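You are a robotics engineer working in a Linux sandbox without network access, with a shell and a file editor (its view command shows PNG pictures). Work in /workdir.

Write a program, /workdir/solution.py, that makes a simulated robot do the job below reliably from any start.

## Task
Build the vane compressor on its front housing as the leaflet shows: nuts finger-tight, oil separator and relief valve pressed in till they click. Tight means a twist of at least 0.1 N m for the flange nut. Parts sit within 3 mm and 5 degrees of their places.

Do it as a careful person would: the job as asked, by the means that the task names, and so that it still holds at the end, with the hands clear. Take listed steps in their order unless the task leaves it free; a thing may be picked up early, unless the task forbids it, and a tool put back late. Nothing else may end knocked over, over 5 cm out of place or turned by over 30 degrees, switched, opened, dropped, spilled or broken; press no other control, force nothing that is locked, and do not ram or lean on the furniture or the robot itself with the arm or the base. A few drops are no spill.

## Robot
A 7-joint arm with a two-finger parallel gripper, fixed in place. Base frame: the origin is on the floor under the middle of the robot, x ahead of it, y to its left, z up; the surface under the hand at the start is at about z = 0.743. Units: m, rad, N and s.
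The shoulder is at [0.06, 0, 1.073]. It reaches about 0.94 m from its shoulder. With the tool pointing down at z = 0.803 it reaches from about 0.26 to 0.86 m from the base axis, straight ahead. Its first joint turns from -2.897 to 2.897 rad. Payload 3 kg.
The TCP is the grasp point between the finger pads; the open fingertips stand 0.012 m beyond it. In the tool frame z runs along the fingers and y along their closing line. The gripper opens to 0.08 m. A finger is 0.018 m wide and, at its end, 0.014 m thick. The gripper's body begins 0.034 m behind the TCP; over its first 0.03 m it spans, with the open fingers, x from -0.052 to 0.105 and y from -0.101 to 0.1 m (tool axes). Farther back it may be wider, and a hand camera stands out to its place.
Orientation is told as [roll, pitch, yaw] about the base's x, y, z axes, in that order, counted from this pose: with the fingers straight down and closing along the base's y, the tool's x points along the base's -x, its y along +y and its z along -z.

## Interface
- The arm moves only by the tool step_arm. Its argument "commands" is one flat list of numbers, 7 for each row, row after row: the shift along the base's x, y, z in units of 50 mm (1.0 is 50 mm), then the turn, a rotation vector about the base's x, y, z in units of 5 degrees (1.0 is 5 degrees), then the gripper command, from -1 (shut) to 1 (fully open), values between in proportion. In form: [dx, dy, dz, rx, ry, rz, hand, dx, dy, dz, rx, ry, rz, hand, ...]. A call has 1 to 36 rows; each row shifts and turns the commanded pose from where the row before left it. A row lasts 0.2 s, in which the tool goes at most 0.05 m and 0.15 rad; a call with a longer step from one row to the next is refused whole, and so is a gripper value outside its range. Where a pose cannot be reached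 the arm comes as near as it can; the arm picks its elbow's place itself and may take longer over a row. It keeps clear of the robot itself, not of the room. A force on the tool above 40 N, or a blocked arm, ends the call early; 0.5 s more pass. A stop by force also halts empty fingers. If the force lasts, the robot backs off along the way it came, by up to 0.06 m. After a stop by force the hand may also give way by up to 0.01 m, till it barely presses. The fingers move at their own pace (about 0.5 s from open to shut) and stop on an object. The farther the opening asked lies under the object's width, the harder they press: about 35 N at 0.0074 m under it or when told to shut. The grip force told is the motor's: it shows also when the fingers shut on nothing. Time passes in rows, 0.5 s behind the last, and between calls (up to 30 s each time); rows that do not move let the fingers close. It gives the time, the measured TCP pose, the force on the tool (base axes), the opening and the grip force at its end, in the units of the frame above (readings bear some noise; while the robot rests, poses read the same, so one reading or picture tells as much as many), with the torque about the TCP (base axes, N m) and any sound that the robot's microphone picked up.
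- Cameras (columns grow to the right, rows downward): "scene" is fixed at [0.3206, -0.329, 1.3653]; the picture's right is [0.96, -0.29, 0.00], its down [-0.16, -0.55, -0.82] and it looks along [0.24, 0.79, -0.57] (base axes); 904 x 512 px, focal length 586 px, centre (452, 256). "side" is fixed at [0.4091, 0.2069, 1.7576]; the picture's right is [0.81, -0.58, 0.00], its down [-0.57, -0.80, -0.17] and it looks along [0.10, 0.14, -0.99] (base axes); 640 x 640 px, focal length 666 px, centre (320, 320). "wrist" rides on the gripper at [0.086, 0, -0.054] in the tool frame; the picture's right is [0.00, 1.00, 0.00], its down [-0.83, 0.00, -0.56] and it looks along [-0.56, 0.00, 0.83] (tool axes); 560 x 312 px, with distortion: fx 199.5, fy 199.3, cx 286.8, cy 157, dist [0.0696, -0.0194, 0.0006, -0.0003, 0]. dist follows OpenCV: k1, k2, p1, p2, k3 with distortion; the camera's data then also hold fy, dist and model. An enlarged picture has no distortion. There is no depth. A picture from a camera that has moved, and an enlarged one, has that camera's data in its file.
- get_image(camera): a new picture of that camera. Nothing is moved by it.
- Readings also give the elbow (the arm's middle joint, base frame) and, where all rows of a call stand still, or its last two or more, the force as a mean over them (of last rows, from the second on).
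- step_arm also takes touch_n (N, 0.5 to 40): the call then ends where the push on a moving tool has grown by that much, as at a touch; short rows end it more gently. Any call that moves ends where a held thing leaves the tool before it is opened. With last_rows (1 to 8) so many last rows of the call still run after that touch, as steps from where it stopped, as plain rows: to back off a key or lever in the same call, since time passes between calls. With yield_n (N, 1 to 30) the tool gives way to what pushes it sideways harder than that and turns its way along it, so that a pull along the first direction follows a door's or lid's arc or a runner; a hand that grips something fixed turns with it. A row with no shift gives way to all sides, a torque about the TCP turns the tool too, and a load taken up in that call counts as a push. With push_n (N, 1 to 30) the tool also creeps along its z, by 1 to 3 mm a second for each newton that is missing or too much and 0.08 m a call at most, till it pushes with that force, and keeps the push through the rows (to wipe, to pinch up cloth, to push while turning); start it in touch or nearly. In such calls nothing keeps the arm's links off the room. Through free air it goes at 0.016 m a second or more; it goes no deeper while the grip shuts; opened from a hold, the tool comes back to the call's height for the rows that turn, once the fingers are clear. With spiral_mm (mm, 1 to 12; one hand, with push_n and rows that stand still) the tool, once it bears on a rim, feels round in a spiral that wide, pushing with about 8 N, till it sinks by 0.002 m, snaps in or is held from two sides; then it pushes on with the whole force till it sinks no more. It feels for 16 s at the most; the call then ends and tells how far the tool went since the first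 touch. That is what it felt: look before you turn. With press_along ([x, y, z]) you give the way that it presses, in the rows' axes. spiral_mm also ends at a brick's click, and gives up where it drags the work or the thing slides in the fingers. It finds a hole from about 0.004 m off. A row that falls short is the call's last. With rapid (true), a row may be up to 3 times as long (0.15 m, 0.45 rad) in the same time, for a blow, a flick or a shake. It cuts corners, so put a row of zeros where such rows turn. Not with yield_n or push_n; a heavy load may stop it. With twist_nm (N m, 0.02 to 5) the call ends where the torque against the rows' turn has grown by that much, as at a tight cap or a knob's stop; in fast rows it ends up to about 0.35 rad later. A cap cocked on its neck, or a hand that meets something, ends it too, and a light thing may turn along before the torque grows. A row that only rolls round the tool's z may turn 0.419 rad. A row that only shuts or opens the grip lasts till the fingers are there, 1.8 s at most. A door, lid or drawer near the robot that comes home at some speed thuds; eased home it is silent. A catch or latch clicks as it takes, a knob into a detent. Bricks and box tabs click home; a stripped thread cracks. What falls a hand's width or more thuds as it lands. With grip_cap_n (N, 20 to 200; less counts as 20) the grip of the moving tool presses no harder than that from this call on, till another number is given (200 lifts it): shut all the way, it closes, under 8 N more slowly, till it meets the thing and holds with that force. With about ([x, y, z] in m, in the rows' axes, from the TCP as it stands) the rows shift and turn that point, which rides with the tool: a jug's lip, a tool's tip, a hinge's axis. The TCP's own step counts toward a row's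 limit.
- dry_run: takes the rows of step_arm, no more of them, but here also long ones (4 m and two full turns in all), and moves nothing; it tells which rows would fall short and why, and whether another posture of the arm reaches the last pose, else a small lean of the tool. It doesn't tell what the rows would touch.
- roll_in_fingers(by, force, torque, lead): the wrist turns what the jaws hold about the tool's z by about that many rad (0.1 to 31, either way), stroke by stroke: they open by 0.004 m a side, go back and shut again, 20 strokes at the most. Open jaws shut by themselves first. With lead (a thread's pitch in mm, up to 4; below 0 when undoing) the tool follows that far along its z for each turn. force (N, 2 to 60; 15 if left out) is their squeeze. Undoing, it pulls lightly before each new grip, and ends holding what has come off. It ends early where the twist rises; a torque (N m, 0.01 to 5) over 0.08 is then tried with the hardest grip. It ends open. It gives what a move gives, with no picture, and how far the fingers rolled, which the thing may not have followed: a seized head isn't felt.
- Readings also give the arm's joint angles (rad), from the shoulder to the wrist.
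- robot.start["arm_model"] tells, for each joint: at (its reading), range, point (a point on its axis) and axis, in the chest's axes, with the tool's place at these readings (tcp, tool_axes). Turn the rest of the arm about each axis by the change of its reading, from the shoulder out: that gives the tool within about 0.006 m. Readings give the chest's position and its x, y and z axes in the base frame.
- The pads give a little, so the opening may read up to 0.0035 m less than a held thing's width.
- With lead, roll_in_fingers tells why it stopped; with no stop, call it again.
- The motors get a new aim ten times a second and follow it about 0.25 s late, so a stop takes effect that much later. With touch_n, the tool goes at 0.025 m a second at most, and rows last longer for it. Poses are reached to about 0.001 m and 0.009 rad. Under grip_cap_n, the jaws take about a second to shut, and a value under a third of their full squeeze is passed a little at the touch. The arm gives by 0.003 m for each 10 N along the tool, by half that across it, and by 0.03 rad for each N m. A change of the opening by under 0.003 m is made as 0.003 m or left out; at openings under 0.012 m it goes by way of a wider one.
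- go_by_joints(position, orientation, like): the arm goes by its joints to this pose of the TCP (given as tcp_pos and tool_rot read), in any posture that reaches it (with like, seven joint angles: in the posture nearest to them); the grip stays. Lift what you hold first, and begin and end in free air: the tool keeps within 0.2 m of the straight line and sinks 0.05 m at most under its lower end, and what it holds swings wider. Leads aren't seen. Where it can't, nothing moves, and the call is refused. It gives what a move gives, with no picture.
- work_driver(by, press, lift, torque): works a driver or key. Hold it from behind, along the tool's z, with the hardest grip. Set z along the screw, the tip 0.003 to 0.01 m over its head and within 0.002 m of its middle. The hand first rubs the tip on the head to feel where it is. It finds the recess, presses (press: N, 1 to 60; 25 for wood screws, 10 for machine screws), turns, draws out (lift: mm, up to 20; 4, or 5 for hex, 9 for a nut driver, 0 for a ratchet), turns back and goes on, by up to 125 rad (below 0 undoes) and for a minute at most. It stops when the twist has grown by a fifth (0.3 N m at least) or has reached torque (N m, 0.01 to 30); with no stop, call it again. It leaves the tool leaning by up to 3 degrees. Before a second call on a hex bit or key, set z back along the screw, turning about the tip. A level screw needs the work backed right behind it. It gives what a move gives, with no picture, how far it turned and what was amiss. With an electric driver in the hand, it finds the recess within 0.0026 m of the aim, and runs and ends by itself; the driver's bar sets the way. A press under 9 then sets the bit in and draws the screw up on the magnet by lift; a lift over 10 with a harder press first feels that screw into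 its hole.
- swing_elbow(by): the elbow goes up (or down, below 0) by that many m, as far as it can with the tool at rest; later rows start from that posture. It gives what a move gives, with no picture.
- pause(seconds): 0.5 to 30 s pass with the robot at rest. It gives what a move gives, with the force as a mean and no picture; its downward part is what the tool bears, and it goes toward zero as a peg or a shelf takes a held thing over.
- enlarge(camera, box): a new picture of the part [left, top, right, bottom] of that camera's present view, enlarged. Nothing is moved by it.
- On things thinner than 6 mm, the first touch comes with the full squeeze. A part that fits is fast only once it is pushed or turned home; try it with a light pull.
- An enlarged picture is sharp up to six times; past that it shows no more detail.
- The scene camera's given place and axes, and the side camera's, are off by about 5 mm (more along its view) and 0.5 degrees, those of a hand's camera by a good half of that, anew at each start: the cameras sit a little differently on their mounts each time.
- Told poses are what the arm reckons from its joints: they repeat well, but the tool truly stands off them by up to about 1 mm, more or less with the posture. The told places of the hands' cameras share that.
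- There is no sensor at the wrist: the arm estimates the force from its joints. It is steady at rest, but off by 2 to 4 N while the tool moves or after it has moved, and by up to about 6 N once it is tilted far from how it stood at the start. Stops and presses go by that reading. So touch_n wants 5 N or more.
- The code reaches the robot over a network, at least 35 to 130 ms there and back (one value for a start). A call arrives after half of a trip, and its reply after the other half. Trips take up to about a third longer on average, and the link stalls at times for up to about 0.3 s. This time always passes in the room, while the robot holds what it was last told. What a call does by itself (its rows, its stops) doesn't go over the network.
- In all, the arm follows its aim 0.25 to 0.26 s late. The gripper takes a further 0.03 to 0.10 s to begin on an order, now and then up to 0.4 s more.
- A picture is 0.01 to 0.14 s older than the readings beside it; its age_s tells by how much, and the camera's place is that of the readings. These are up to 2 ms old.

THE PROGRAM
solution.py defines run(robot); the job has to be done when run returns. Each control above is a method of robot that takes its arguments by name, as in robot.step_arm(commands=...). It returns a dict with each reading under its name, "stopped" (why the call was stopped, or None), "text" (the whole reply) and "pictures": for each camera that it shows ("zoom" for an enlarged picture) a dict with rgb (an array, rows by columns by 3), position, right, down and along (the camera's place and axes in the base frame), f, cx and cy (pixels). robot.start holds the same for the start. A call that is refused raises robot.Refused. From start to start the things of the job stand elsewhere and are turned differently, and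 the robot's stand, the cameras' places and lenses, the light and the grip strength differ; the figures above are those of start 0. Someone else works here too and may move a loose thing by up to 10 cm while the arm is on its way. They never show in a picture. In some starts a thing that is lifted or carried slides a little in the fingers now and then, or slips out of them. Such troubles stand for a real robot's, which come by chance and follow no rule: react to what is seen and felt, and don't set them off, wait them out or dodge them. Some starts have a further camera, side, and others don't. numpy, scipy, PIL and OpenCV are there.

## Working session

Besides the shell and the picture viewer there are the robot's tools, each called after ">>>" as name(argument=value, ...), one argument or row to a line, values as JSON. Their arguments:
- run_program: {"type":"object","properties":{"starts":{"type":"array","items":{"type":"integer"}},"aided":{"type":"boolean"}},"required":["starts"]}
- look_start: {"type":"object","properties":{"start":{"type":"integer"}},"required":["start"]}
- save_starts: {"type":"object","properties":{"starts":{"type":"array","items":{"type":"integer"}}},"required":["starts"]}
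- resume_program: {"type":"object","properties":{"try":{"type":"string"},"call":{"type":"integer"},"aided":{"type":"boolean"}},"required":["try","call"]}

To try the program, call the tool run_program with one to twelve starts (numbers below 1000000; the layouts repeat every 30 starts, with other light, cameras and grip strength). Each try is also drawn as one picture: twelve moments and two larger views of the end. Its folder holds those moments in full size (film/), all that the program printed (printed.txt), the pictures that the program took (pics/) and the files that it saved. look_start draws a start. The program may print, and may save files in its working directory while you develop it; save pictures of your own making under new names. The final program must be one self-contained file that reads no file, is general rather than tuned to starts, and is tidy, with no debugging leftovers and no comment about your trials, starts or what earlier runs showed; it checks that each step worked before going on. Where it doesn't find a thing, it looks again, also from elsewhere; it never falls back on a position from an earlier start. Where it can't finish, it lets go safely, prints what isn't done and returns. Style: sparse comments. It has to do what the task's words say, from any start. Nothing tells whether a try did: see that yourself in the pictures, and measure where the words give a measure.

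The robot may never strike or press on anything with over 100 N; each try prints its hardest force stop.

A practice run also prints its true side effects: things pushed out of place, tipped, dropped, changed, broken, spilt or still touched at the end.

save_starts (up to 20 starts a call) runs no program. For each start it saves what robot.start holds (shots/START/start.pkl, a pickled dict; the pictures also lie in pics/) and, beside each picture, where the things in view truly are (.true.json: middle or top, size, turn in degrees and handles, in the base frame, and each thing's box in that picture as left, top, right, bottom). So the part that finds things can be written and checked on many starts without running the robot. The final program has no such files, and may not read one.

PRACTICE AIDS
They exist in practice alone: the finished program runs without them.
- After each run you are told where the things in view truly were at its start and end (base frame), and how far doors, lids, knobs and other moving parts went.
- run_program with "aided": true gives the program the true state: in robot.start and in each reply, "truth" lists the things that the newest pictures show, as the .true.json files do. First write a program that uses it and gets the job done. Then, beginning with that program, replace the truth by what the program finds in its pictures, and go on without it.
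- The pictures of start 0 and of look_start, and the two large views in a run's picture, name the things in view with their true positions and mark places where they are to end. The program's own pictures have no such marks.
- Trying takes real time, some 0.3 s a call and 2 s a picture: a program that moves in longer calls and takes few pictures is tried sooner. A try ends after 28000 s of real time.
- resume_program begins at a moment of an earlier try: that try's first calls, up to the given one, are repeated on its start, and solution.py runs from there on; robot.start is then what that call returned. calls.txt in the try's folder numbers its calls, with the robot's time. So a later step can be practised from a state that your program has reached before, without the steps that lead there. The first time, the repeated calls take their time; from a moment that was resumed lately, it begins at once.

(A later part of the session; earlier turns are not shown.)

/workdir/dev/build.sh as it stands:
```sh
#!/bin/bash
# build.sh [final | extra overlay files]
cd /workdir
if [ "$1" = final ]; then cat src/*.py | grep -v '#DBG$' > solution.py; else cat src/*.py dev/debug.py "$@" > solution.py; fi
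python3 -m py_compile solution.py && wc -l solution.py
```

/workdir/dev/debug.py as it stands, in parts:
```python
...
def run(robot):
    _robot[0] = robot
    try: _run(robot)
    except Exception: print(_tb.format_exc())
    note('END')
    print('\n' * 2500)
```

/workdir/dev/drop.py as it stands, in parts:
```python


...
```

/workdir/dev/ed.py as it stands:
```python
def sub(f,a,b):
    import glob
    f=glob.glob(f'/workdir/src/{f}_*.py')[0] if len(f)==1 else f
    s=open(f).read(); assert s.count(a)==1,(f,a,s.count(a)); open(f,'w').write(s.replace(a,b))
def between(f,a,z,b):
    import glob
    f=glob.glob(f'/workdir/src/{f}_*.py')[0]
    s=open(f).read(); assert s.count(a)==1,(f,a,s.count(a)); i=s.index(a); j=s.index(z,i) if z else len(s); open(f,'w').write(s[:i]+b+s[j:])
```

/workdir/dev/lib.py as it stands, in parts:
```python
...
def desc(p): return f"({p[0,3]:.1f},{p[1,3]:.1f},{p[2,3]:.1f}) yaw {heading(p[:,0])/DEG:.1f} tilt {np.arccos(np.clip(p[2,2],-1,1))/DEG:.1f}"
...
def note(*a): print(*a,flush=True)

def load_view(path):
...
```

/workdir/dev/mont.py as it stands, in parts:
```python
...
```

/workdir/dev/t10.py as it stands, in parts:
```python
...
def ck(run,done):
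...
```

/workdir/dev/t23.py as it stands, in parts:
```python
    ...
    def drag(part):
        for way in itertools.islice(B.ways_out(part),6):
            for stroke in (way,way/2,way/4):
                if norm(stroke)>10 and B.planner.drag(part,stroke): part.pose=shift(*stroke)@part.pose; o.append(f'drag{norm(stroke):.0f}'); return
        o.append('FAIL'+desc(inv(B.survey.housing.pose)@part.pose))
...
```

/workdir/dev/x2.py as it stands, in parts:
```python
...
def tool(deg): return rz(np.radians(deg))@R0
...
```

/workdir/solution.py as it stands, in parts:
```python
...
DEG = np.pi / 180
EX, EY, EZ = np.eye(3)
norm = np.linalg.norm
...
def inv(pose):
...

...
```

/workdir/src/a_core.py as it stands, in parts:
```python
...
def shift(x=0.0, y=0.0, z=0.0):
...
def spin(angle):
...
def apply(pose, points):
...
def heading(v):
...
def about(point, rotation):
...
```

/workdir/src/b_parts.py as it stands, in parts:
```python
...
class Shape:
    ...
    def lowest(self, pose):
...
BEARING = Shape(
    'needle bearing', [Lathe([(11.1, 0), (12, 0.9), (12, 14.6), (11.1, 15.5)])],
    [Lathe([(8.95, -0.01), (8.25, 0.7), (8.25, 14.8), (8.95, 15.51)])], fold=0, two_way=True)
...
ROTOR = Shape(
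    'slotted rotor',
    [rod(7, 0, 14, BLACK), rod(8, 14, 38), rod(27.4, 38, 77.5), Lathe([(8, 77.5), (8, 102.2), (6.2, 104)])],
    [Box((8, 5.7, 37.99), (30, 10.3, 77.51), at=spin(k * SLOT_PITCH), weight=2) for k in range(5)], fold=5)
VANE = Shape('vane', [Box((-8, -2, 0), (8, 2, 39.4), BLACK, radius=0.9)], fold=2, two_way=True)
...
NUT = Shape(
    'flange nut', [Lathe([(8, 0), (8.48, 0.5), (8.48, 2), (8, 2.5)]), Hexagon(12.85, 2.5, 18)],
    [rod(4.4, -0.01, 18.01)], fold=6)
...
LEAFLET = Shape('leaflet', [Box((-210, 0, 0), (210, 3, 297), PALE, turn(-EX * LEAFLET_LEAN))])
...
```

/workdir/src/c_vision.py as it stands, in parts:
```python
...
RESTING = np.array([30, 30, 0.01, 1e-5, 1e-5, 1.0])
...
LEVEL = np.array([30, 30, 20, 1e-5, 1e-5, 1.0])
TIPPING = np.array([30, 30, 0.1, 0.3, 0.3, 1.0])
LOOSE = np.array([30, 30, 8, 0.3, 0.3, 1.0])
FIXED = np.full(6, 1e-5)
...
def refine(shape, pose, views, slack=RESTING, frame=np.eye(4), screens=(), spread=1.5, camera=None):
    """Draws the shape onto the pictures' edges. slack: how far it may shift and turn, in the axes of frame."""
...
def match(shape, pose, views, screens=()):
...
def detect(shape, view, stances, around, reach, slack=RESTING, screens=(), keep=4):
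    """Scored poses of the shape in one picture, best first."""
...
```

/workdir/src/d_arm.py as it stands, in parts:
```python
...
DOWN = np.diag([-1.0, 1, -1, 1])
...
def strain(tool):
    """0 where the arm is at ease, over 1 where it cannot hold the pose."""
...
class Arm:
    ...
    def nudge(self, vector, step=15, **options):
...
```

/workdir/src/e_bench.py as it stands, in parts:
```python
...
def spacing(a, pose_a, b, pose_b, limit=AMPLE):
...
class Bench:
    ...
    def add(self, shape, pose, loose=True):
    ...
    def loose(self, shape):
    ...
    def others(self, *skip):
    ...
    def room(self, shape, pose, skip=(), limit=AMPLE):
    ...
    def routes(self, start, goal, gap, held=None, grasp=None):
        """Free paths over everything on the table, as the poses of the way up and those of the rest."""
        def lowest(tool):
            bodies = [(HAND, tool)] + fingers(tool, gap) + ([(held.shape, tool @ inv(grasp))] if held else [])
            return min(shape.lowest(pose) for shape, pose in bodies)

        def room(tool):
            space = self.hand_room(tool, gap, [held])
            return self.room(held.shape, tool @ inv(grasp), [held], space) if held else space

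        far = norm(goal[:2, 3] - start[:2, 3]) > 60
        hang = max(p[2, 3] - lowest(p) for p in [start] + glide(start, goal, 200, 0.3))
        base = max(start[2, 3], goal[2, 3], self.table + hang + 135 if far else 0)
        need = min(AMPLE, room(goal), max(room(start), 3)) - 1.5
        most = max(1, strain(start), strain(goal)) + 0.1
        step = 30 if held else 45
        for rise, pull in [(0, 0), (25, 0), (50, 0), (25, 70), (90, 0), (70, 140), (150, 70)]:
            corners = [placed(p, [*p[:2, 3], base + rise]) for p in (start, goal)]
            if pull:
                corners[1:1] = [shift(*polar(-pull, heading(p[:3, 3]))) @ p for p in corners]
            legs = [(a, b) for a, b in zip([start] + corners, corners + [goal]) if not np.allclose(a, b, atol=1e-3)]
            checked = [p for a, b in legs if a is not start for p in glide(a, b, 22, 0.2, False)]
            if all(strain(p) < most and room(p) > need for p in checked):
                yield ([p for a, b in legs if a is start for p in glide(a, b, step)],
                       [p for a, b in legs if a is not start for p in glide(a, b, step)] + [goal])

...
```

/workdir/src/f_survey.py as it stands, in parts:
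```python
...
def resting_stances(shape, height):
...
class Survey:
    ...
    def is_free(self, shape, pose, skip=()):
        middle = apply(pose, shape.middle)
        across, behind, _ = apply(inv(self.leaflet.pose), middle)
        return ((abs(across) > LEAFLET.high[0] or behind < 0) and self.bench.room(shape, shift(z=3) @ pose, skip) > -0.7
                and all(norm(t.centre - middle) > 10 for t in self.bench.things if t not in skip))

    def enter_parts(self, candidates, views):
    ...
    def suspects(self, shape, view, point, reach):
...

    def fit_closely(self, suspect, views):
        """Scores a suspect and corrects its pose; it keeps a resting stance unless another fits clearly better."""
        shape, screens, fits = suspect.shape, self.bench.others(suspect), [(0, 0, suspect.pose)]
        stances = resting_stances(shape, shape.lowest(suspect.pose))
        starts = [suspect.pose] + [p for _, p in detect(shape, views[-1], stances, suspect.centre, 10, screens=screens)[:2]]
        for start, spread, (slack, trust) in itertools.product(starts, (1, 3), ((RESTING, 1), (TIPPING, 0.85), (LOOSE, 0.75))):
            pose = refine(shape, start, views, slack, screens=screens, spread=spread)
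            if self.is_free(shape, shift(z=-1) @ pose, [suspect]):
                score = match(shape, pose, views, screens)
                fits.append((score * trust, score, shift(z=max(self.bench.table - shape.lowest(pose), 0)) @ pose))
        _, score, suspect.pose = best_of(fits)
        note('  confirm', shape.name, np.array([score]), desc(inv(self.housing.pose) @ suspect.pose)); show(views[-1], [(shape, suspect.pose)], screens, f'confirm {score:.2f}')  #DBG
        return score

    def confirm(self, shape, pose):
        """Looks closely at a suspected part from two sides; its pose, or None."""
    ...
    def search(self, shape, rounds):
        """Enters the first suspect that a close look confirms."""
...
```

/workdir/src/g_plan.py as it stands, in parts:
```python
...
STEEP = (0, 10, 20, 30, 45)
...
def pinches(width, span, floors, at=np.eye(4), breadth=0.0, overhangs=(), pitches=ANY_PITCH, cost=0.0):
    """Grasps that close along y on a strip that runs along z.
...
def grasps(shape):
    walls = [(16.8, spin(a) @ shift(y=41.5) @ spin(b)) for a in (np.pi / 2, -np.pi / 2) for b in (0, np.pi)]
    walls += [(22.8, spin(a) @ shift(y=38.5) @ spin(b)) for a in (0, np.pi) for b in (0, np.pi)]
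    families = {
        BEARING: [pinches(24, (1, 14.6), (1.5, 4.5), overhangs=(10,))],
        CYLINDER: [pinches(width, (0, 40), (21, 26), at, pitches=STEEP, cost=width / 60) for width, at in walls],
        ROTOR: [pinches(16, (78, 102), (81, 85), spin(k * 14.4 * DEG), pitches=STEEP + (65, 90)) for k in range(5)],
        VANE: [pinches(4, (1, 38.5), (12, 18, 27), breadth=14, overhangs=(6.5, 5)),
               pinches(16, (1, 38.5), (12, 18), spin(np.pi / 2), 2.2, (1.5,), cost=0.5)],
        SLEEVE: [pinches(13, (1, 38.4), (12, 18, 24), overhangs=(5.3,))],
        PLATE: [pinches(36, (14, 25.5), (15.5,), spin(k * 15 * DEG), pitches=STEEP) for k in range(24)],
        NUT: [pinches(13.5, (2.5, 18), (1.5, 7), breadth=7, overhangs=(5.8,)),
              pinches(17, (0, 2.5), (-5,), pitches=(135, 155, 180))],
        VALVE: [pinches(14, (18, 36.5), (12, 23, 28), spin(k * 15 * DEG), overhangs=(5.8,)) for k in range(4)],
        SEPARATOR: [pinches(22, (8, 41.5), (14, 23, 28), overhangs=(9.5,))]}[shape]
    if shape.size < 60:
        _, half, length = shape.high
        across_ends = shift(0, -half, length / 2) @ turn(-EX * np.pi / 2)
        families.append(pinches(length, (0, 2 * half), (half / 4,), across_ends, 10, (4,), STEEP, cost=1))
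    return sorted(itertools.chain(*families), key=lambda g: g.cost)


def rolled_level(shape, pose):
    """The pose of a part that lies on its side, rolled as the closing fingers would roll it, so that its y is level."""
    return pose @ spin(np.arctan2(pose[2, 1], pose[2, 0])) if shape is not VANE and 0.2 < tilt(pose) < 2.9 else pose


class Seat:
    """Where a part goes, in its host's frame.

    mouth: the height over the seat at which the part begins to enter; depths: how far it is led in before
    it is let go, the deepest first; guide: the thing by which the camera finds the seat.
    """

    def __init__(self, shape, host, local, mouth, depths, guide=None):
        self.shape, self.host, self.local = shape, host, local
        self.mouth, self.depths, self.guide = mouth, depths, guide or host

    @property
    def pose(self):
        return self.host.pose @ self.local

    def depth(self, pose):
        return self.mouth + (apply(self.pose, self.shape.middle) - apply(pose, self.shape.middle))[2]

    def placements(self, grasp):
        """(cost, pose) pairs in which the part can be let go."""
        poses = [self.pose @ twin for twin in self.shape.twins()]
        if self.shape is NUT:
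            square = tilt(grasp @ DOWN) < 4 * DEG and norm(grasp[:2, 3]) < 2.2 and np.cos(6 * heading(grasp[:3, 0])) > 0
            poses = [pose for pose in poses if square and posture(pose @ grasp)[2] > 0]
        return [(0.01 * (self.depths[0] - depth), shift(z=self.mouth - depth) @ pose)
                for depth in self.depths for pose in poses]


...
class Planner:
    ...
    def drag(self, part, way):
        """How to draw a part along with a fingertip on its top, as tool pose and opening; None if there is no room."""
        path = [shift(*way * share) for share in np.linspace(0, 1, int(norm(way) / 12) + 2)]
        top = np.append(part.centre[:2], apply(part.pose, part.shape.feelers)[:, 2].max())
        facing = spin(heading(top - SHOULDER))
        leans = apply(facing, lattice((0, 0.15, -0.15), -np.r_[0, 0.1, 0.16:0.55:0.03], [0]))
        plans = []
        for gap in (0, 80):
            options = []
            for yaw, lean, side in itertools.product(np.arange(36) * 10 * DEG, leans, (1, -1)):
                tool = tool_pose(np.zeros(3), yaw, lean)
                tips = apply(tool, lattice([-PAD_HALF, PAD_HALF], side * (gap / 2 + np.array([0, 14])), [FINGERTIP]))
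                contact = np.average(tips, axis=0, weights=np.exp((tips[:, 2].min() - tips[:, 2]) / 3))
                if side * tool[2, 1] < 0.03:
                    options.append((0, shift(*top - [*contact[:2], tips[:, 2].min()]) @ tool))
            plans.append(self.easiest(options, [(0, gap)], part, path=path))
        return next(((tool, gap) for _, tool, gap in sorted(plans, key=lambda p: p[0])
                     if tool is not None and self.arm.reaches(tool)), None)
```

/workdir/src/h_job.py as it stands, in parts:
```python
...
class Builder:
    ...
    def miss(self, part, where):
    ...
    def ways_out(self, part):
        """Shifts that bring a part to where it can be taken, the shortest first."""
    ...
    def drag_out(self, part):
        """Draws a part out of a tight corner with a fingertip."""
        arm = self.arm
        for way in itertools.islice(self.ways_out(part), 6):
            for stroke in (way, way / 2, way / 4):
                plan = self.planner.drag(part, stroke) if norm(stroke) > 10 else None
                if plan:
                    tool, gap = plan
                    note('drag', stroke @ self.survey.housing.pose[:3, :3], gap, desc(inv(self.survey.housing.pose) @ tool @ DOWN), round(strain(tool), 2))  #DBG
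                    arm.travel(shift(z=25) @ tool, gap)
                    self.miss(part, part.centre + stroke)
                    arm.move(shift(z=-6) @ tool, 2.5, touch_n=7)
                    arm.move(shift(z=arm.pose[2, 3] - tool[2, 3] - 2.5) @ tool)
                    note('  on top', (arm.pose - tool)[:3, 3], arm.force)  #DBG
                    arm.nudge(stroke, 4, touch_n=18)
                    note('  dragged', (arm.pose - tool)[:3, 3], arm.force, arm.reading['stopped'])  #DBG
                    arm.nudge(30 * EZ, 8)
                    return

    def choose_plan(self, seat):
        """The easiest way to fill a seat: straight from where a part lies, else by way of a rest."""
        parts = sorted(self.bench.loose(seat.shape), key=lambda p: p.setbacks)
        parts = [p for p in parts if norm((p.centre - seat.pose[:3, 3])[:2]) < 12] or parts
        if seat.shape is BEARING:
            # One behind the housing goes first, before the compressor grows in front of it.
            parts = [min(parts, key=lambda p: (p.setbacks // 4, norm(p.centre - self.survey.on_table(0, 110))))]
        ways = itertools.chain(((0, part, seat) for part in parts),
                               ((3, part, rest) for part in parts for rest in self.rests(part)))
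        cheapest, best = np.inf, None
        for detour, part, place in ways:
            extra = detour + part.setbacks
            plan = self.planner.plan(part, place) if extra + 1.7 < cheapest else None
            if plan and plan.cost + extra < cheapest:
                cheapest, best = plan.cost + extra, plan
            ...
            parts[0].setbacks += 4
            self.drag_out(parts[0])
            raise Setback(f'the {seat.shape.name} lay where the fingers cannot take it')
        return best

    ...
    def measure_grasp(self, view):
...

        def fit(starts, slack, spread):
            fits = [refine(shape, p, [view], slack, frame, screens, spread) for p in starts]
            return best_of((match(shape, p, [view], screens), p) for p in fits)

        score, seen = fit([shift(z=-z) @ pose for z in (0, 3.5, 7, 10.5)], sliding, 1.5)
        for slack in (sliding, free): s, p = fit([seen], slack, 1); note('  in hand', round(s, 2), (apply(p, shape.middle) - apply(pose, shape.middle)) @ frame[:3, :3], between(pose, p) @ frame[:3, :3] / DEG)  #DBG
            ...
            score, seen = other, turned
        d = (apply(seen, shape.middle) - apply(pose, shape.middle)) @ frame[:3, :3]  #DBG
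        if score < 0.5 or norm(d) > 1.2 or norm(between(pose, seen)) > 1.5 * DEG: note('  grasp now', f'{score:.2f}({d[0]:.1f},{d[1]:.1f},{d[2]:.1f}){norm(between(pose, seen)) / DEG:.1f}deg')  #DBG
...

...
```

View /tmp/m.png

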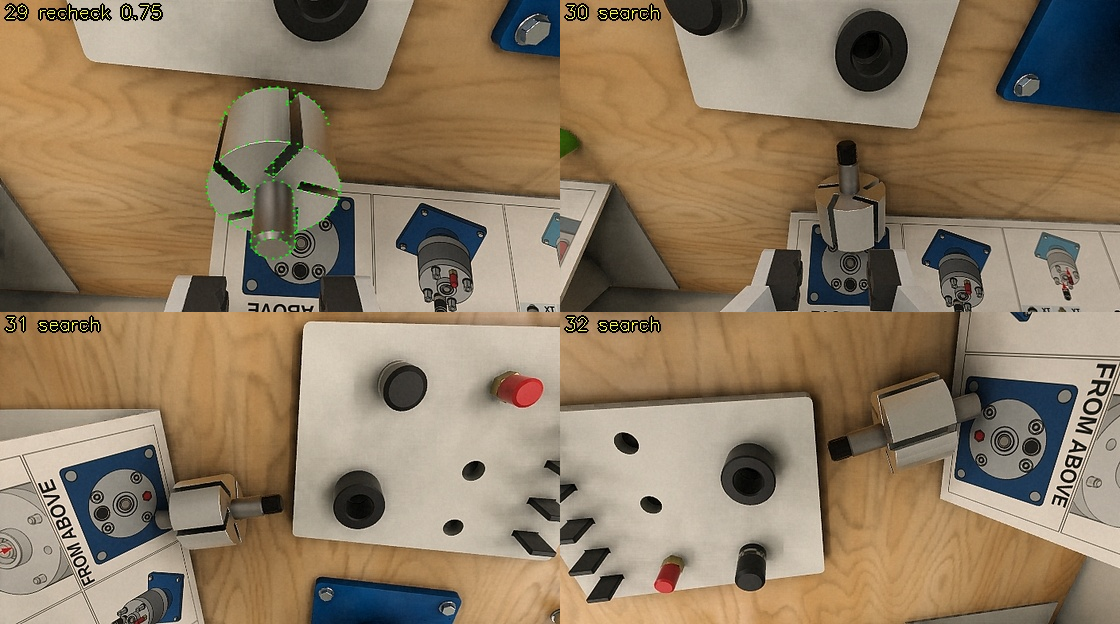

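```bash
cd /workdir/dev && cat > /tmp/e.py <<'EOF'
from ed import *
sub('c', "TIPPING = np.array([30, 30, 0.1, 0.3, 0.3, 1.0])\n", "")
between('f', "    def fit_closely(", "        _, score, suspect.pose", '''    def fit_closely(self, suspect, views):
        """Scores a suspect and corrects its pose; it lies askew only on another thing and if that fits much better."""
        shape, screens, fits = suspect.shape, self.bench.others(suspect), [(0, 0, suspect.pose)]
        stances = resting_stances(shape, shape.lowest(suspect.pose))
        starts = [suspect.pose] + [p for _, p in detect(shape, views[-1], stances, suspect.centre, 10, screens=screens)[:2]]
        for start, spread, askew in itertools.product(starts, (1, 3), (False, True)):
            rolls = shape is not VANE and abs(start[2, 2]) < 0.2
            slack = LOOSE if askew else RESTING + [0, 0, 0.07, rolls, 0, 0]
            pose = refine(shape, start, views, slack, spin(heading(start[:3, 2])), screens, spread)
            propped = not askew or min(spacing(shape, pose, *other) for other in screens) < 2
            if propped and self.is_free(shape, shift(z=-1) @ pose, [suspect]):
                score = match(shape, pose, views, screens)
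                floor = max(shape.lowest(pose if askew else start), self.bench.table)
                fits.append((score * (0.75 if askew else 1), score, shift(z=floor - shape.lowest(pose)) @ pose))
''')
sub('f', """        return ((abs(across) > LEAFLET.high[0] or behind < 0) and self.bench.room(shape, shift(z=3) @ pose, skip) > -0.7
""", """        return ((abs(across) > LEAFLET.high[0] or behind < 0)
                and self.bench.room(shape, shift(z=3) @ pose, [*skip, self.leaflet]) > -0.7
""")
between('g', "def rolled_level(", "class Seat", '''def rolled_level(shape, pose):
    """The pose of a part on its side, rolled so that its y is level if it is round or rolls as the fingers close."""
    rolls = (shape.fold == 0 or shape is NUT) and abs(pose[2, 2]) < 0.98
    return pose @ spin(np.arctan2(pose[2, 1], pose[2, 0])) if rolls else pose


''')
sub('g', """        ROTOR: [pinches(16, (78, 102), (81, 85), spin(k * 14.4 * DEG), pitches=STEEP + (65, 90)) for k in range(5)],
""", """        ROTOR: [pinches(16, (78, 102), (81, 85), spin(k * 14.4 * DEG), pitches=STEEP + (65, 90)) for k in range(5)]
        + [pinches(54.5, (38, 77), (47,), spin(k * 14.4 * DEG), pitches=(65, 90, 115), cost=1) for k in range(5)],
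""")
sub('g', "0.16:0.55:0.03]", "0.16:0.55:0.03, 0.6:0.85:0.07]")
between('h', "        score, seen = fit([shift(z=-z)", "        d = (apply(seen", '''        score, seen = fit([shift(z=-z) @ pose for z in (0, 3.5, 7, 10.5)], sliding)
        note('  in hand', round(score, 2), (apply(seen, shape.middle) - apply(pose, shape.middle)) @ frame[:3, :3])  #DBG
        for swings in ([0], np.arange(-45, 46, 7.5) * DEG):
            other, turned = fit([about(apply(arm.pose, 5 * EZ), frame[:3, 1] * a) @ seen for a in swings], free)
            clear = other > score + 0.1 and (score < 0.45 or norm(between(seen, turned)) > 4 * DEG)
            if clear or large and len(swings) == 1:
                score, seen = other, turned
            if score > 0.45:
                break
''')
sub('h', """        def fit(starts, slack, spread):
            fits = [refine(shape, p, [view], slack, frame, screens, spread) for p in starts]""", """        def fit(starts, slack):
            fits = [refine(shape, p, [view], slack, frame, screens) for p in starts]""")
sub('h', """                    arm.nudge(30 * EZ, 8)
                    return
""", """                    arm.nudge(30 * EZ, 8)
                    return True
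        return False
""")
sub('h', """            self.drag_out(parts[0])
""", """            if not self.drag_out(parts[0]) and len(self.bench.loose(seat.shape)) == 1:
                self.miss(parts[0], parts[0].centre)
""")
sub('h', '"""Draws a part out of a tight corner with a fingertip."""', '"""Draws a part out of a tight or far corner with a fingertip; False if there is no room for that."""')
EOF
PYTHONPATH=. python3 /tmp/e.py; sed -i "s/o.append(f'drag{norm(stroke):.0f}'); return/& True/" t23.py; cat > t25.py <<'EOF'
from t10 import *
import lib
lib.show=lambda *a:None
B,seat=ck('025_start7',2)
part=B.bench.loose(BEARING)[0]; print(part.centre)
t=time.time()
for way in itertools.islice(B.ways_out(part),6):
    p=B.planner.drag(part,way); print(way, p and (desc(p[0]@DOWN),p[1],strain(p[0])), time.time()-t)
    if p: break
part=B.bench.loose(ROTOR)[0]; B.bench.things.remove(part)
for n in (30,31,32):
    v=load_view(glob.glob(f'/workdir/runs/025_start7/v{n:03d}*.pkl')[0])[0]; t=time.time()
    s=B.survey.suspects(ROTOR,v,part.centre,220); print([(round(a,2),desc(p)) for a,p in s[:2]],time.time()-t)
    if s: pose=s[0][1]
part=B.bench.add(ROTOR,pose); B.drag_out=lambda p:print('drag') or True
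plan=B.choose_plan(seat(2)); print(plan.cost,plan.grasp.width,plan.seat,desc(plan.tool@DOWN),desc(plan.release@inv(plan.grasp.pose)))
EOF
(python3 t25.py > /tmp/a.txt 2>&1 & python3 t22.py 025_start13 025_start6 > /tmp/b.txt 2>&1; wait); cat /tmp/a.txt /tmp/b.txt
```

```text
[348.37 848.57 753.28]
[ -6.47 -24.15   0.  ] ('(387.5,822.3,775.7) yaw -120.3 tilt 47.2', 80, np.float64(0.8869928414553783)) 1.430044412612915
[] 34.99062895774841
[] 26.078925371170044
[(np.float64(0.51), '(706.8,447.2,772.9) yaw 143.8 tilt 90.0'), (np.float64(0.33), '(668.6,418.7,790.9) yaw 130.2 tilt 90.0')] 13.663413047790527
drag
Traceback (most recent call last):
  File "/workdir/dev/t25.py", line 16, in <module>
    plan=B.choose_plan(seat(2)); print(plan.cost,plan.grasp.width,plan.seat,desc(plan.tool@DOWN),desc(plan.release@inv(plan.grasp.pose)))
  File "/workdir/src/h_job.py", line 149, in choose_plan
    raise Setback(f'the {seat.shape.name} lay where the fingers cannot take it')
lib.Setback: the slotted rotor lay where the fingers cannot take it
/025_start13 v3 bearing 0.76 0.75 (-230,110) z0.0 t0 1s | v11 cylinder 0.79 0.79 (-189,-72) z0.0 t0 2s | v18 rotor 0.63 0.60 (95,-171) z0.0 t89 6s | v23 rotor 0.62 0.54 (300,-211) z0.0 t90 2s | v43 rotor 0.61 0.58 (224,-162) z0.0 t90 4s | v52 rotor 0.68 0.67 (301,-211) z0.0 t0 2s | v62 vane 0.76 0.72 (210,-65) z18.0 t90 2s | v76 vane 0.73 0.63 (299,-210) z0.0 t90 1s
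s/025_start6 v3 bearing 0.80 0.77 (-47,115) z0.0 t0 1s | v11 cylinder 0.85 0.84 (-168,-194) z0.0 t0 1s | v15 cylinder 0.85 0.84 (-168,-195) z0.0 t0 1s | v24 rotor 0.64 0.62 (88,-144) z0.0 t90 1s | v30 rotor 0.57 0.61 (-201,-230) z0.0 t90 1s | v40 rotor 0.74 0.73 (-200,-230) z0.0 t0 1s | v50 vane 0.87 0.88 (211,-128) z18.0 t90 1s | v73 sleeve 0.66 0.69 (108,-15) z0.0 t90 1s | v78 sleeve 0.71 0.70 (-205,-232) z0.0 t90 1s | v85 plate 0.82 0.83 (-148,-2) z0.0 t0 3s | v102 nut 0.44 0.26 | v109 nut 0.79 0.79 (88,-68) z0.0 t0 2s | v118 nut 0.36 0.23 | v122 nut 0.63 0.60 (52,-141) z0.0 t94 1s | v128 nut 0.69 0.63 (-76,-171) z0.0 t94 1s | v133 nut 0.75 0.75 (-70,-170) z0.0 t0 1s | v148 valve 0.63 0.62 (311,-122) z0.0 t90 1s | v153 valve 0.57 0.59 (-73,-177) z0.0 t90 1s | v162 separator 0.67 0.69 (252,-30) z18.0 t90 2s | v170 separator 0.66 0.53 (135,-226) z0.0 t90 1s
```

```bash
cd /workdir/dev && python3 - <<'EOF'
from ed import *
sub('e', "self.table + hang + 135 if far else 0)", "self.table + hang + (150 if held else 135) if far else 0)")
sub('/workdir/dev/debug.py', "    note('END')", "    import resource; note('END'); note('ODD peak MB', resource.getrusage(0).ru_maxrss // 1024, 'cpu', round(_time.process_time()))")
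EOF
sed -i 's/^_DROP = .*/_DROP = (2, 5, 8, 12, 16, 17)/' drop.py; ./build.sh dev/drop.py
```

```text
2073 solution.py
```

>>> run_program(
  starts=[1,8,10,14],
  aided=true,
)

```text
start 1: the program ran to its end; ended at 1493 s after 863 calls; force stops 0; side effects: none; picture: runs/026_start1/film.png
truly, at the start (base frame, m): needle bearing middle [0.83, 0.036, 0.757], turned 88.0 degrees; needle bearing middle [0.543, 0.042, 0.757], turned -103.0 degrees; oval cylinder middle [0.603, 0.139, 0.77], turned 85.0 degrees; slotted rotor middle [0.365, -0.196, 0.802], turned 38.0 degrees; vane middle [0.487, -0.318, 0.774], turned -12.0 degrees; vane middle [0.481, -0.343, 0.774], turned -12.0 degrees; vane middle [0.476, -0.369, 0.774], turned -12.0 degrees; vane middle [0.47, -0.394, 0.774], turned -12.0 degrees; vane middle [0.465, -0.419, 0.774], turned -12.0 degrees; valve sleeve middle [0.561, -0.489, 0.769], turned -2.0 degrees; valve sleeve middle [0.588, 0.012, 0.769], turned 16.0 degrees; end plate middle [0.729, -0.027, 0.763], turned -106.0 degrees; flange nut middle [0.584, -0.058, 0.759], turned -146.0 degrees; flange nut middle [0.492, -0.098, 0.759], turned -97.0 degrees; flange nut middle [0.471, -0.152, 0.759], turned -126.0 degrees; flange nut middle [0.478, -0.2, 0.759], turned -64.0 degrees
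truly, at the end (base frame, m): needle bearing middle [0.61, -0.186, 0.804], turned 80.0 degrees; needle bearing middle [0.611, -0.185, 0.87], turned -102.0 degrees; oval cylinder middle [0.61, -0.185, 0.832], turned -102.0 degrees; slotted rotor middle [0.61, -0.185, 0.826], turned 114.0 degrees; vane middle [0.614, -0.203, 0.831], turned -102.0 degrees; vane middle [0.594, -0.195, 0.831], turned -173.0 degrees; vane middle [0.628, -0.187, 0.831], turned -30.0 degrees; vane middle [0.596, -0.174, 0.831], turned 114.0 degrees; vane middle [0.617, -0.169, 0.831], turned 43.0 degrees; valve sleeve middle [0.571, -0.177, 0.831], turned 7.0 degrees; valve sleeve middle [0.649, -0.193, 0.831], turned 18.0 degrees; end plate middle [0.61, -0.185, 0.865], turned -101.0 degrees; flange nut middle [0.638, -0.215, 0.875], turned -50.0 degrees; flange nut middle [0.59, -0.149, 0.875], turned -50.0 degrees; flange nut middle [0.577, -0.21, 0.875], turned -110.0 degrees; flange nut middle [0.647, -0.169, 0.875], turned -50.0 degrees

start 8: the program ran to its end; ended at 348 s after 265 calls; force stops 0; side effects: none; picture: runs/026_start8/film.png
truly, at the start (base frame, m): needle bearing middle [0.307, 0.645, 0.748], turned 162.0 degrees; needle bearing middle [0.374, 0.699, 0.748], turned -51.0 degrees; oval cylinder middle [0.281, 0.451, 0.76], turned 144.0 degrees; slotted rotor middle [0.841, 0.264, 0.792], turned 34.0 degrees; vane middle [0.601, 0.288, 0.765], turned 43.0 degrees; vane middle [0.619, 0.269, 0.765], turned 43.0 degrees; vane middle [0.637, 0.25, 0.765], turned 43.0 degrees; vane middle [0.654, 0.231, 0.765], turned 43.0 degrees; vane middle [0.672, 0.212, 0.765], turned 43.0 degrees; valve sleeve middle [0.681, 0.456, 0.76], turned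 -170.0 degrees; valve sleeve middle [0.72, 0.132, 0.76], turned -176.0 degrees; end plate middle [0.428, 0.578, 0.753], turned 120.0 degrees; flange nut middle [0.406, 0.445, 0.749], turned -46.0 degrees; flange nut middle [0.422, 0.374, 0.749], turned -50.0 degrees; flange nut middle [0.492, 0.343, 0.749], turned 81.0 degrees; flange nut middle [0.434, 0.321, 0.749], turned -14.0 degrees
truly, at the end (base frame, m): needle bearing middle [0.307, 0.645, 0.748], turned 162.0 degrees; needle bearing middle [0.563, 0.449, 0.794], turned 58.0 degrees; oval cylinder middle [0.562, 0.448, 0.822], turned -47.0 degrees; slotted rotor middle [0.504, 0.118, 0.768], turned -77.0 degrees; vane middle [0.601, 0.288, 0.765], turned 43.0 degrees; vane middle [0.619, 0.269, 0.765], turned 43.0 degrees; vane middle [0.636, 0.25, 0.765], turned 43.0 degrees; vane middle [0.654, 0.232, 0.765], turned 43.0 degrees; vane middle [0.672, 0.213, 0.765], turned 43.0 degrees; valve sleeve middle [0.681, 0.456, 0.76], turned -170.0 degrees; valve sleeve middle [0.72, 0.132, 0.76], turned -176.0 degrees; end plate middle [0.428, 0.578, 0.753], turned 120.0 degrees; flange nut middle [0.406, 0.445, 0.749], turned -46.0 degrees; flange nut middle [0.422, 0.374, 0.749], turned -50.0 degrees; flange nut middle [0.492, 0.343, 0.749], turned 81.0 degrees; flange nut middle [0.434, 0.321, 0.749], turned -14.0 degrees

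start 10: the program ran to its end; ended at 361 s after 219 calls; force stops 0; side effects: none; picture: runs/026_start10/film.png
truly, at the start (base frame, m): needle bearing middle [0.628, 0.024, 0.744], turned -87.0 degrees; needle bearing middle [0.808, 0.131, 0.744], turned -136.0 degrees; oval cylinder middle [0.66, 0.165, 0.756], turned 59.0 degrees; slotted rotor middle [0.344, -0.315, 0.788], turned 93.0 degrees; vane middle [0.555, -0.251, 0.761], turned -9.0 degrees; vane middle [0.551, -0.276, 0.761], turned -9.0 degrees; vane middle [0.547, -0.302, 0.761], turned -9.0 degrees; vane middle [0.542, -0.328, 0.761], turned -9.0 degrees; vane middle [0.538, -0.353, 0.761], turned -9.0 degrees; valve sleeve middle [0.548, -0.449, 0.756], turned 43.0 degrees; valve sleeve middle [0.42, -0.322, 0.756], turned 42.0 degrees; end plate middle [0.724, 0.008, 0.749], turned -112.0 degrees; flange nut middle [0.64, 0.065, 0.745], turned 164.0 degrees; flange nut middle [0.513, -0.021, 0.745], turned -115.0 degrees; flange nut middle [0.56, -0.006, 0.745], turned -116.0 degrees; flange nut middle [0.469, -0.137, 0.745], turned -111.0 degrees
truly, at the end (base frame, m): needle bearing middle [0.638, -0.121, 0.79], turned -140.0 degrees; needle bearing middle [0.808, 0.131, 0.744], turned -136.0 degrees; oval cylinder middle [0.624, 0.107, 0.756], turned 72.0 degrees; slotted rotor middle [0.344, -0.315, 0.788], turned 93.0 degrees; vane middle [0.555, -0.251, 0.761], turned -9.0 degrees; vane middle [0.551, -0.276, 0.761], turned -9.0 degrees; vane middle [0.547, -0.302, 0.761], turned -9.0 degrees; vane middle [0.542, -0.328, 0.761], turned -9.0 degrees; vane middle [0.538, -0.353, 0.761], turned -9.0 degrees; valve sleeve middle [0.548, -0.449, 0.756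], turned 43.0 degrees; valve sleeve middle [0.42, -0.322, 0.756], turned 42.0 degrees; end plate middle [0.724, 0.008, 0.749], turned -112.0 degrees; flange nut middle [0.645, 0.01, 0.743], turned -163.0 degrees; flange nut middle [0.513, -0.021, 0.745], turned -115.0 degrees; flange nut middle [0.56, -0.006, 0.745], turned -116.0 degrees; flange nut middle [0.469, -0.137, 0.745], turned -111.0 degrees

start 14: the program ran to its end; ended at 1444 s after 759 calls; force stops 0; side effects: none; picture: runs/026_start14/film.png
truly, at the start (base frame, m): needle bearing middle [0.7, 0.077, 0.753], turned 42.0 degrees; needle bearing middle [0.508, 0.065, 0.753], turned -70.0 degrees; oval cylinder middle [0.416, -0.13, 0.765], turned -116.0 degrees; slotted rotor middle [0.54, -0.355, 0.797], turned 134.0 degrees; vane middle [0.634, -0.225, 0.77], turned 1.0 degrees; vane middle [0.635, -0.25, 0.77], turned 1.0 degrees; vane middle [0.636, -0.276, 0.77], turned 1.0 degrees; vane middle [0.636, -0.302, 0.77], turned 1.0 degrees; vane middle [0.637, -0.328, 0.77], turned 1.0 degrees; valve sleeve middle [0.73, -0.379, 0.765], turned -97.0 degrees; valve sleeve middle [0.6, 0.019, 0.765], turned -136.0 degrees; end plate middle [0.696, 0.19, 0.758], turned -62.0 degrees; flange nut middle [0.673, 0.028, 0.754], turned -107.0 degrees; flange nut middle [0.552, -0.059, 0.754], turned 178.0 degrees; flange nut middle [0.518, -0.035, 0.754], turned -81.0 degrees; flange nut middle [0.515, -0.178, 0.754], turned -75.0 degrees
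truly, at the end (base frame, m): needle bearing middle [0.664, -0.085, 0.799], turned 139.0 degrees; needle bearing middle [0.664, -0.085, 0.865], turned -62.0 degrees; oval cylinder middle [0.664, -0.085, 0.827], turned -92.0 degrees; slotted rotor middle [0.664, -0.085, 0.821], turned -153.0 degrees; vane middle [0.674, -0.1, 0.827], turned -81.0 degrees; vane middle [0.653, -0.1, 0.827], turned -153.0 degrees; vane middle [0.681, -0.079, 0.827], turned 171.0 degrees; vane middle [0.647, -0.079, 0.827], turned 135.0 degrees; vane middle [0.665, -0.065, 0.827], turned 62.0 degrees; valve sleeve middle [0.703, -0.087, 0.827], turned -128.0 degrees; valve sleeve middle [0.624, -0.084, 0.827], turned -146.0 degrees; end plate middle [0.664, -0.085, 0.86], turned -92.0 degrees; flange nut middle [0.638, -0.053, 0.87], turned -101.0 degrees; flange nut middle [0.552, -0.059, 0.754], turned 178.0 degrees; flange nut middle [0.546, -0.037, 0.753], turned -118.0 degrees; flange nut middle [0.696, -0.109, 0.87], turned -40.0 degrees
```

```bash
cd /workdir; cat > dev/b.sh <<'EOF'
#!/bin/bash
# b.sh RUN [width]: only the steps where something happened
cd /workdir; python3 dev/brief.py $1 9000 | sed 's/cf0\.[0-3][^ ]* //g; s/ v[0-9]\{3\} cf/ cf/g' | python3 -c "
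import sys,re
for l in sys.stdin:
    l=l.rstrip()
    if not l or not (l.startswith('##') or re.search(r'!|\*|felt|ODD|STOP|dry|g0\.[0-3]|hand0\.[0-3]',l)): continue
    l=re.sub(r'cf\S+ (cf\S+)',r'\1',l)
    l=re.sub(r'((?:![A-Z ,:]+ ))\1+',r'\1(repeated) ',l)
    l=l.replace('{ODD test drop} !DROPPED FOR THE TEST','DROP').replace('OUT OF THE FINGERS','').replace('{heard snap}','snap').replace('{heard thud}','thud')
    print(l[:${2:-700}])"
EOF
chmod +x dev/b.sh; dev/b.sh 026 1000
```

```text
## 026_start1
2 rotor @236s#123: plan0.16 chk0.74 v008 DROP cf0.61(72.1,-211.1,-34.6)t90.0 plan5.37*Spot chk0.67 v012 in0.2/0.0 cf0.67(316.2,-261.2,-34.6)t90.0 plan1.93/lean46 chk0.56 v017 !THE SLOTTED ROTOR SLIPPED  v018 cf0.67(271.1,-197.5,-34.8)t89.7 plan2.56/lean46 chk0.75 v022 {off course [-0.84 -2.83 -0.69] [-0. -0. 0.]} hand0.48(0.5,0.0,-0.2)0.5deg in39.6/40.0 g0.71/0.0
5 vane @539s#260: plan1.26 chk0.74 v031 DROP v032 v034 cf0.5(208.6,-92.4,-44.0)t0.0 plan1.16 chk0.46/2.4mm v038 !THE VANE HAS MOVED plan0.94 chk0.58 v039 !THE GRIP ON THE VANE FAILED plan2.28 chk0.71 v040 in24.9/24.0 pr0.6 g0.54/0.0 idx73
6 vane @667s#322: plan0.76 chk0.39 v043 !THE VANE IS NO LONGER WHERE IT WAS v044 v045 cf0.43(156.4,-92.0,-50.2)t6.8 cf0.64(155.1,-92.0,-57.3)t6.4 plan0.88/lean6 chk0.54 v052 in16.1/15.0 pr0.9 g0.52/0.0 idx72
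8 sleeve @835s#395: plan0.42 chk0.78 v058 DROP cf0.7(301.4,15.5,-61.8)t0.0 plan0.33 chk0.75 v062 in16.3/15.0 g0.49/0.0
12 nut @1119s#492: plan0.57 chk0.81 v075 DROP cf0.74(-3.0,-143.2,-62.0)t0.0 plan0.63 chk0.8 v079 in-0.2/1.5 turn-1.8/13.0 turn-2.0/13.8 g0.59/0.0
16 valve @1778s#726: plan0.45 chk0.69 v099 DROP cf0.73(252.2,-42.8,-52.0)t0.0 plan0.42 chk0.69 v103 in1.1/8.0 eased2.0 snap g0.64/0.0 pr-0.1 g0.68/0.0
17 separator @1966s#779: plan0.21 chk0.78 v107 DROP cf0.6(366.4,24.0,-50.9)t89.9 plan5.48*Spot/lean35 chk0.67 v111 in0.0/0.0 cf0.6(297.0,-226.3,-51.0)t89.9 plan1.93/lean45 chk0.66 v116 in6.9/8.0 snap g0.72/0.0 pr0.0 g0.79/0.0 !THE COMPRESSOR IS BUILT. {END 2143s} {ODD peak MB 671 cpu 204}
## 026_start10
1 cylinder @193s#102: plan0.54 chk0.77 v005 !THE OVAL CYLINDER SLIPPED  v006 v007 v008 !STOPPED: NO OVAL CYLINDER IS IN SIGHT !NOT FITTED: OVAL CYLINDER, SLOTTED ROTOR, VANE, VANE, VANE, VANE, VANE, VALVE SLEEVE, VALVE SLEEVE, END PLATE, {END 414s} {ODD peak MB 489 cpu 112}
## 026_start14
0 bearing @146s#73: plan1.26 chk0.82 v001 !THE NEEDLE BEARING SLIPPED  cf0.73(-170.9,33.8,-62.0)t0.0 plan1.32 chk0.81 v005 in1.5/2.5 g0.59/14.2 pr0.3 g0.66/0.0
2 rotor @262s#130: plan0.25 chk0.74 v012 DROP v013 cf0.64(280.6,-109.9,-34.8)t89.7 plan10.96*Spot/lean1 chk0.66 v017 in-0.8/0.0 v019 cf0.5(281.7,-207.6,-34.6)t90.0 plan2.21/lean45 chk0.51 v023 hand0.52(0.9,0.2,-0.1)14.7deg hand0.49(-0.9,-0.0,0.0)1.8deg in39.5/40.0 g0.65/0.0
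5 vane @600s#252: plan1.27 chk0.68 v033 DROP cf0.82(185.3,-63.7,-42.0)t90.0 plan1.22 chk0.71 v037 in15.8/15.0 pr0.6 g0.55/0.0 idx74
7 vane @752s#330: plan4.66*Seat/lean45 chk0.88 v043 in7.5/7.0 plan0.72 chk0.78 v045 in16.6/15.0 pr0.7 g0.55/0.0 idx78
8 sleeve @857s#387: plan0.41 chk0.76 v049 DROP cf0.71(-96.3,-63.1,-61.8)t0.0 plan0.57 chk0.79 v053 in15.6/15.0 g0.38/0.0
12 nut @1126s#487: plan0.54 chk0.79 v066 DROP v067 v068 v070 plan0.5 chk0.8 v072 in-0.5/1.5 turn-2.0/13.6 g0.58/0.0
13 nut @1332s#555: v075 v076 v078 plan0.58 chk0.8 v080 !THE FINGERS MET SOMETHING ABOVE THE FLANGE NUT v081 v082 v084 plan0.61 chk0.81 v086 !THE FINGERS MET SOMETHING ABOVE THE FLANGE NUT v087 v089 v091 plan0.6 chk0.81 v093 !THE FINGERS MET SOMETHING ABOVE THE FLANGE NUT v094 v096 v098 plan0.61 chk0.81 v100 !THE FINGERS MET SOMETHING ABOVE THE FLANGE NUT {off course [ 0.63 -2.99 -0.43] [ 0. 0. -0.01]} v101 v103 v105 plan0.67*Spot/lean10 chk0.81 v106 in-0.1/0.0 cf0.74(-150.3,-149.6,-62.0)t0.0 plan0.48 chk0.8 v111 in-0.6/1.5 turn-2.0/13.6 g0.59/0.0
14 nut @1753s#701: plan0.63 chk0.79 v114 !THE FINGERS MET SOMETHING ABOVE THE FLANGE NUT plan0.61 chk0.8 v115 !THE FINGERS MET SOMETHING ABOVE THE FLANGE NUT plan0.61 chk0.81 v116 !THE FINGERS MET SOMETHING ABOVE THE FLANGE NUT plan0.61 chk0.8 v117 !THE FINGERS MET SOMETHING ABOVE THE FLANGE NUT plan0.62 chk0.8 v118 !THE FINGERS MET SOMETHING ABOVE THE FLANGE NUT plan0.61 chk0.79 v119 !THE FINGERS MET SOMETHING ABOVE THE FLANGE NUT plan0.62 chk0.8 v120 !THE FINGERS MET SOMETHING ABOVE THE FLANGE NUT plan0.62 chk0.81 v121 !THE FINGERS MET SOMETHING ABOVE THE FLANGE NUT plan0.6 chk0.8 v122 !THE FINGERS MET SOMETHING ABOVE THE FLANGE NUT plan0.61 chk0.8 v123 !THE FINGERS MET SOMETHING ABOVE THE FLANGE NUT plan0.62 chk0.8 v124 !THE FINGERS MET SOMETHING ABOVE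 THE FLANGE NUT plan0.62 chk0.8 v125 !THE FINGERS MET SOMETHING ABOVE THE FLANGE NUT plan0.61 chk0.8 v126 !THE FINGERS MET SOMETHING ABOVE THE FLANGE NUT plan0.61 chk0.8 v127 !THE FINGERS MET SOMETHING ABOVE THE FLANGE NUT !STOPPED: TH
## 026_start8
0 bearing @137s#76: plan1.38 chk0.01 v001 !THE NEEDLE BEARING IS NO LONGER WHERE IT WAS cf0.69(-280.2,-17.1,-62.0)t0.0 plan1.32 chk0.79 v005 in1.9/2.5 g0.51/13.9 pr-0.3 g0.55/0.0
2 rotor @254s#135: plan0.86/lean20 chk0.63 v012 DROP v013 cf0.58(373.2,17.9,-34.6)t90.0 plan10.98*Spot/lean25 chk0.59 v018 hand0.27(1.6,0.3,-9.1)3.2deg in-0.3/0.0 cf0.53(225.3,-224.9,-34.6)t90.0 dry plan2.54/lean47 dry dry dry dry !NO FREE WAY FOR THE ARM plan2.54/lean47 dry dry dry dry !NO FREE WAY FOR THE ARM plan2.54/lean47 dry dry dry dry !NO FREE WAY FOR THE ARM plan2.54/lean47 dry dry dry dry !NO FREE WAY FOR THE ARM plan2.54/lean47 dry dry dry dry !NO FREE WAY FOR THE ARM plan2.54/lean47 dry dry dry dry !NO FREE WAY FOR THE ARM plan2.54/lean47 dry dry dry dry !NO FREE WAY FOR THE ARM plan2.54/lean47 dry dry dry dry !NO FREE WAY FOR THE ARM plan2.54/lean47 dry dry dry dry !NO FREE WAY FOR THE ARM plan2.54/lean47 dry dry dry dry !NO FREE WAY FOR THE ARM plan2.54/lean47 dry dry dry dry !NO FREE WAY FOR THE ARM plan2.54/lean47 dry dry dry dry !NO FREE WAY FOR THE ARM !STOPPED: THE SLOTTED ROTOR COULD NOT BE FITTED !NOT FITTED: SLOTTED ROTOR, VANE, VANE, VANE, VANE, VANE, VALVE SLEEV
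```

```bash
cd /workdir; grep -E "dry" runs/026_start8/printed.txt | sed -n 1,5p | cut -c1-330;  grep -E "suspects" runs/026_start14/printed.txt | sed 's/ yaw [-0-9.]* tilt / t/g; s/[][()'"'"']//g' | sed -n 8,10p | cut -c1-170; python3 dev/mont.py /tmp/m.png 3 530 runs/026_start14/v0{67,68,70}_*.jpg runs/026_start10/v00[678]_*.jpg runs/026_start1/v0{32,37,43}_*.jpg
```

```text
[428s #192] dry would fall short: row 5 (row 5: joint 5 at its end (1 is at the shoulder); short by 0.006 m and 0.017 rad; no clear posture reaches the last pose from here; it does with the tool turned by [0.175, 0.0 (460.8,108.0,770.4) yaw 12.2 tilt 135.0 [ 0.18 -0.76  0.  ] (np.float64(0.27872546711753027), np.float64(3.081738
[428s #195] dry would fall short: row 9, 10, 11, 12 (row 9: joint 4, 6 at its end (1 is at the shoulder); short by 0.002 m and 0.052 rad; another posture of the arm reaches the last pose) (460.7,108.6,821.8) yaw 26.2 tilt 133.3 [-0.01 -0.81  0.  ] (np.float64(0.4146767756130008), np.float64(3.050225696840524)) 0.6438461212596248
[429s #196] dry would fall short: row 11, 12, 13 (row 11: joint 4, 6 at its end (1 is at the shoulder); short by 0.054 m and 0.017 rad; another posture of the arm reaches the last pose) (460.7,108.6,821.8) yaw 26.2 tilt 133.3 [-0.01 -0.81  0.  ] (np.float64(0.4146767756130008), np.float64(3.050225696840524)) 0.6438461212596248
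[429s #197] dry would fall short: row 12, 13, 14 (row 12: joint 4, 6 at its end (1 is at the shoulder); short by 0.043 m and 0.0 rad; another posture of the arm reaches the last pose) (460.7,108.6,821.8) yaw 26.2 tilt 133.3 [-0.01 -0.81  0.  ] (np.float64(0.4146767756130008), np.float64(3.050225696840524)) 0.6438461212596248
[429s #198] dry would fall short: row 11, 12, 13, 14, 15 (row 11: joint 1, 7 at its end (1 is at the shoulder); short by 0.006 m and 0.105 rad; another posture of the arm reaches the last pose) (460.7,108.6,821.8) yaw 26.2 tilt 133.3 [-0.01 -0.81  0.  ] (np.float64(0.4146767756130008), np.float64(3.050225696840524)) 0.6438461212
1152s #501   suspects 
1168s #503   suspects 0.75, -58.7,-7.5,-43.4 t93.5, 0.74, -58.6,-7.6,-43.4 t93.5, 0.48, -48.4,-129.4,-53.4 t93.5
1192s #507   suspects 0.53, 46.8,-60.9,-34.0 t180.0, 0.51, 46.8,-60.9,-34.0 t180.0, 0.39, -63.3,40.6,-34.0 t180.0, 0.38, -64.3,41.3,-34.0 t180.0
```

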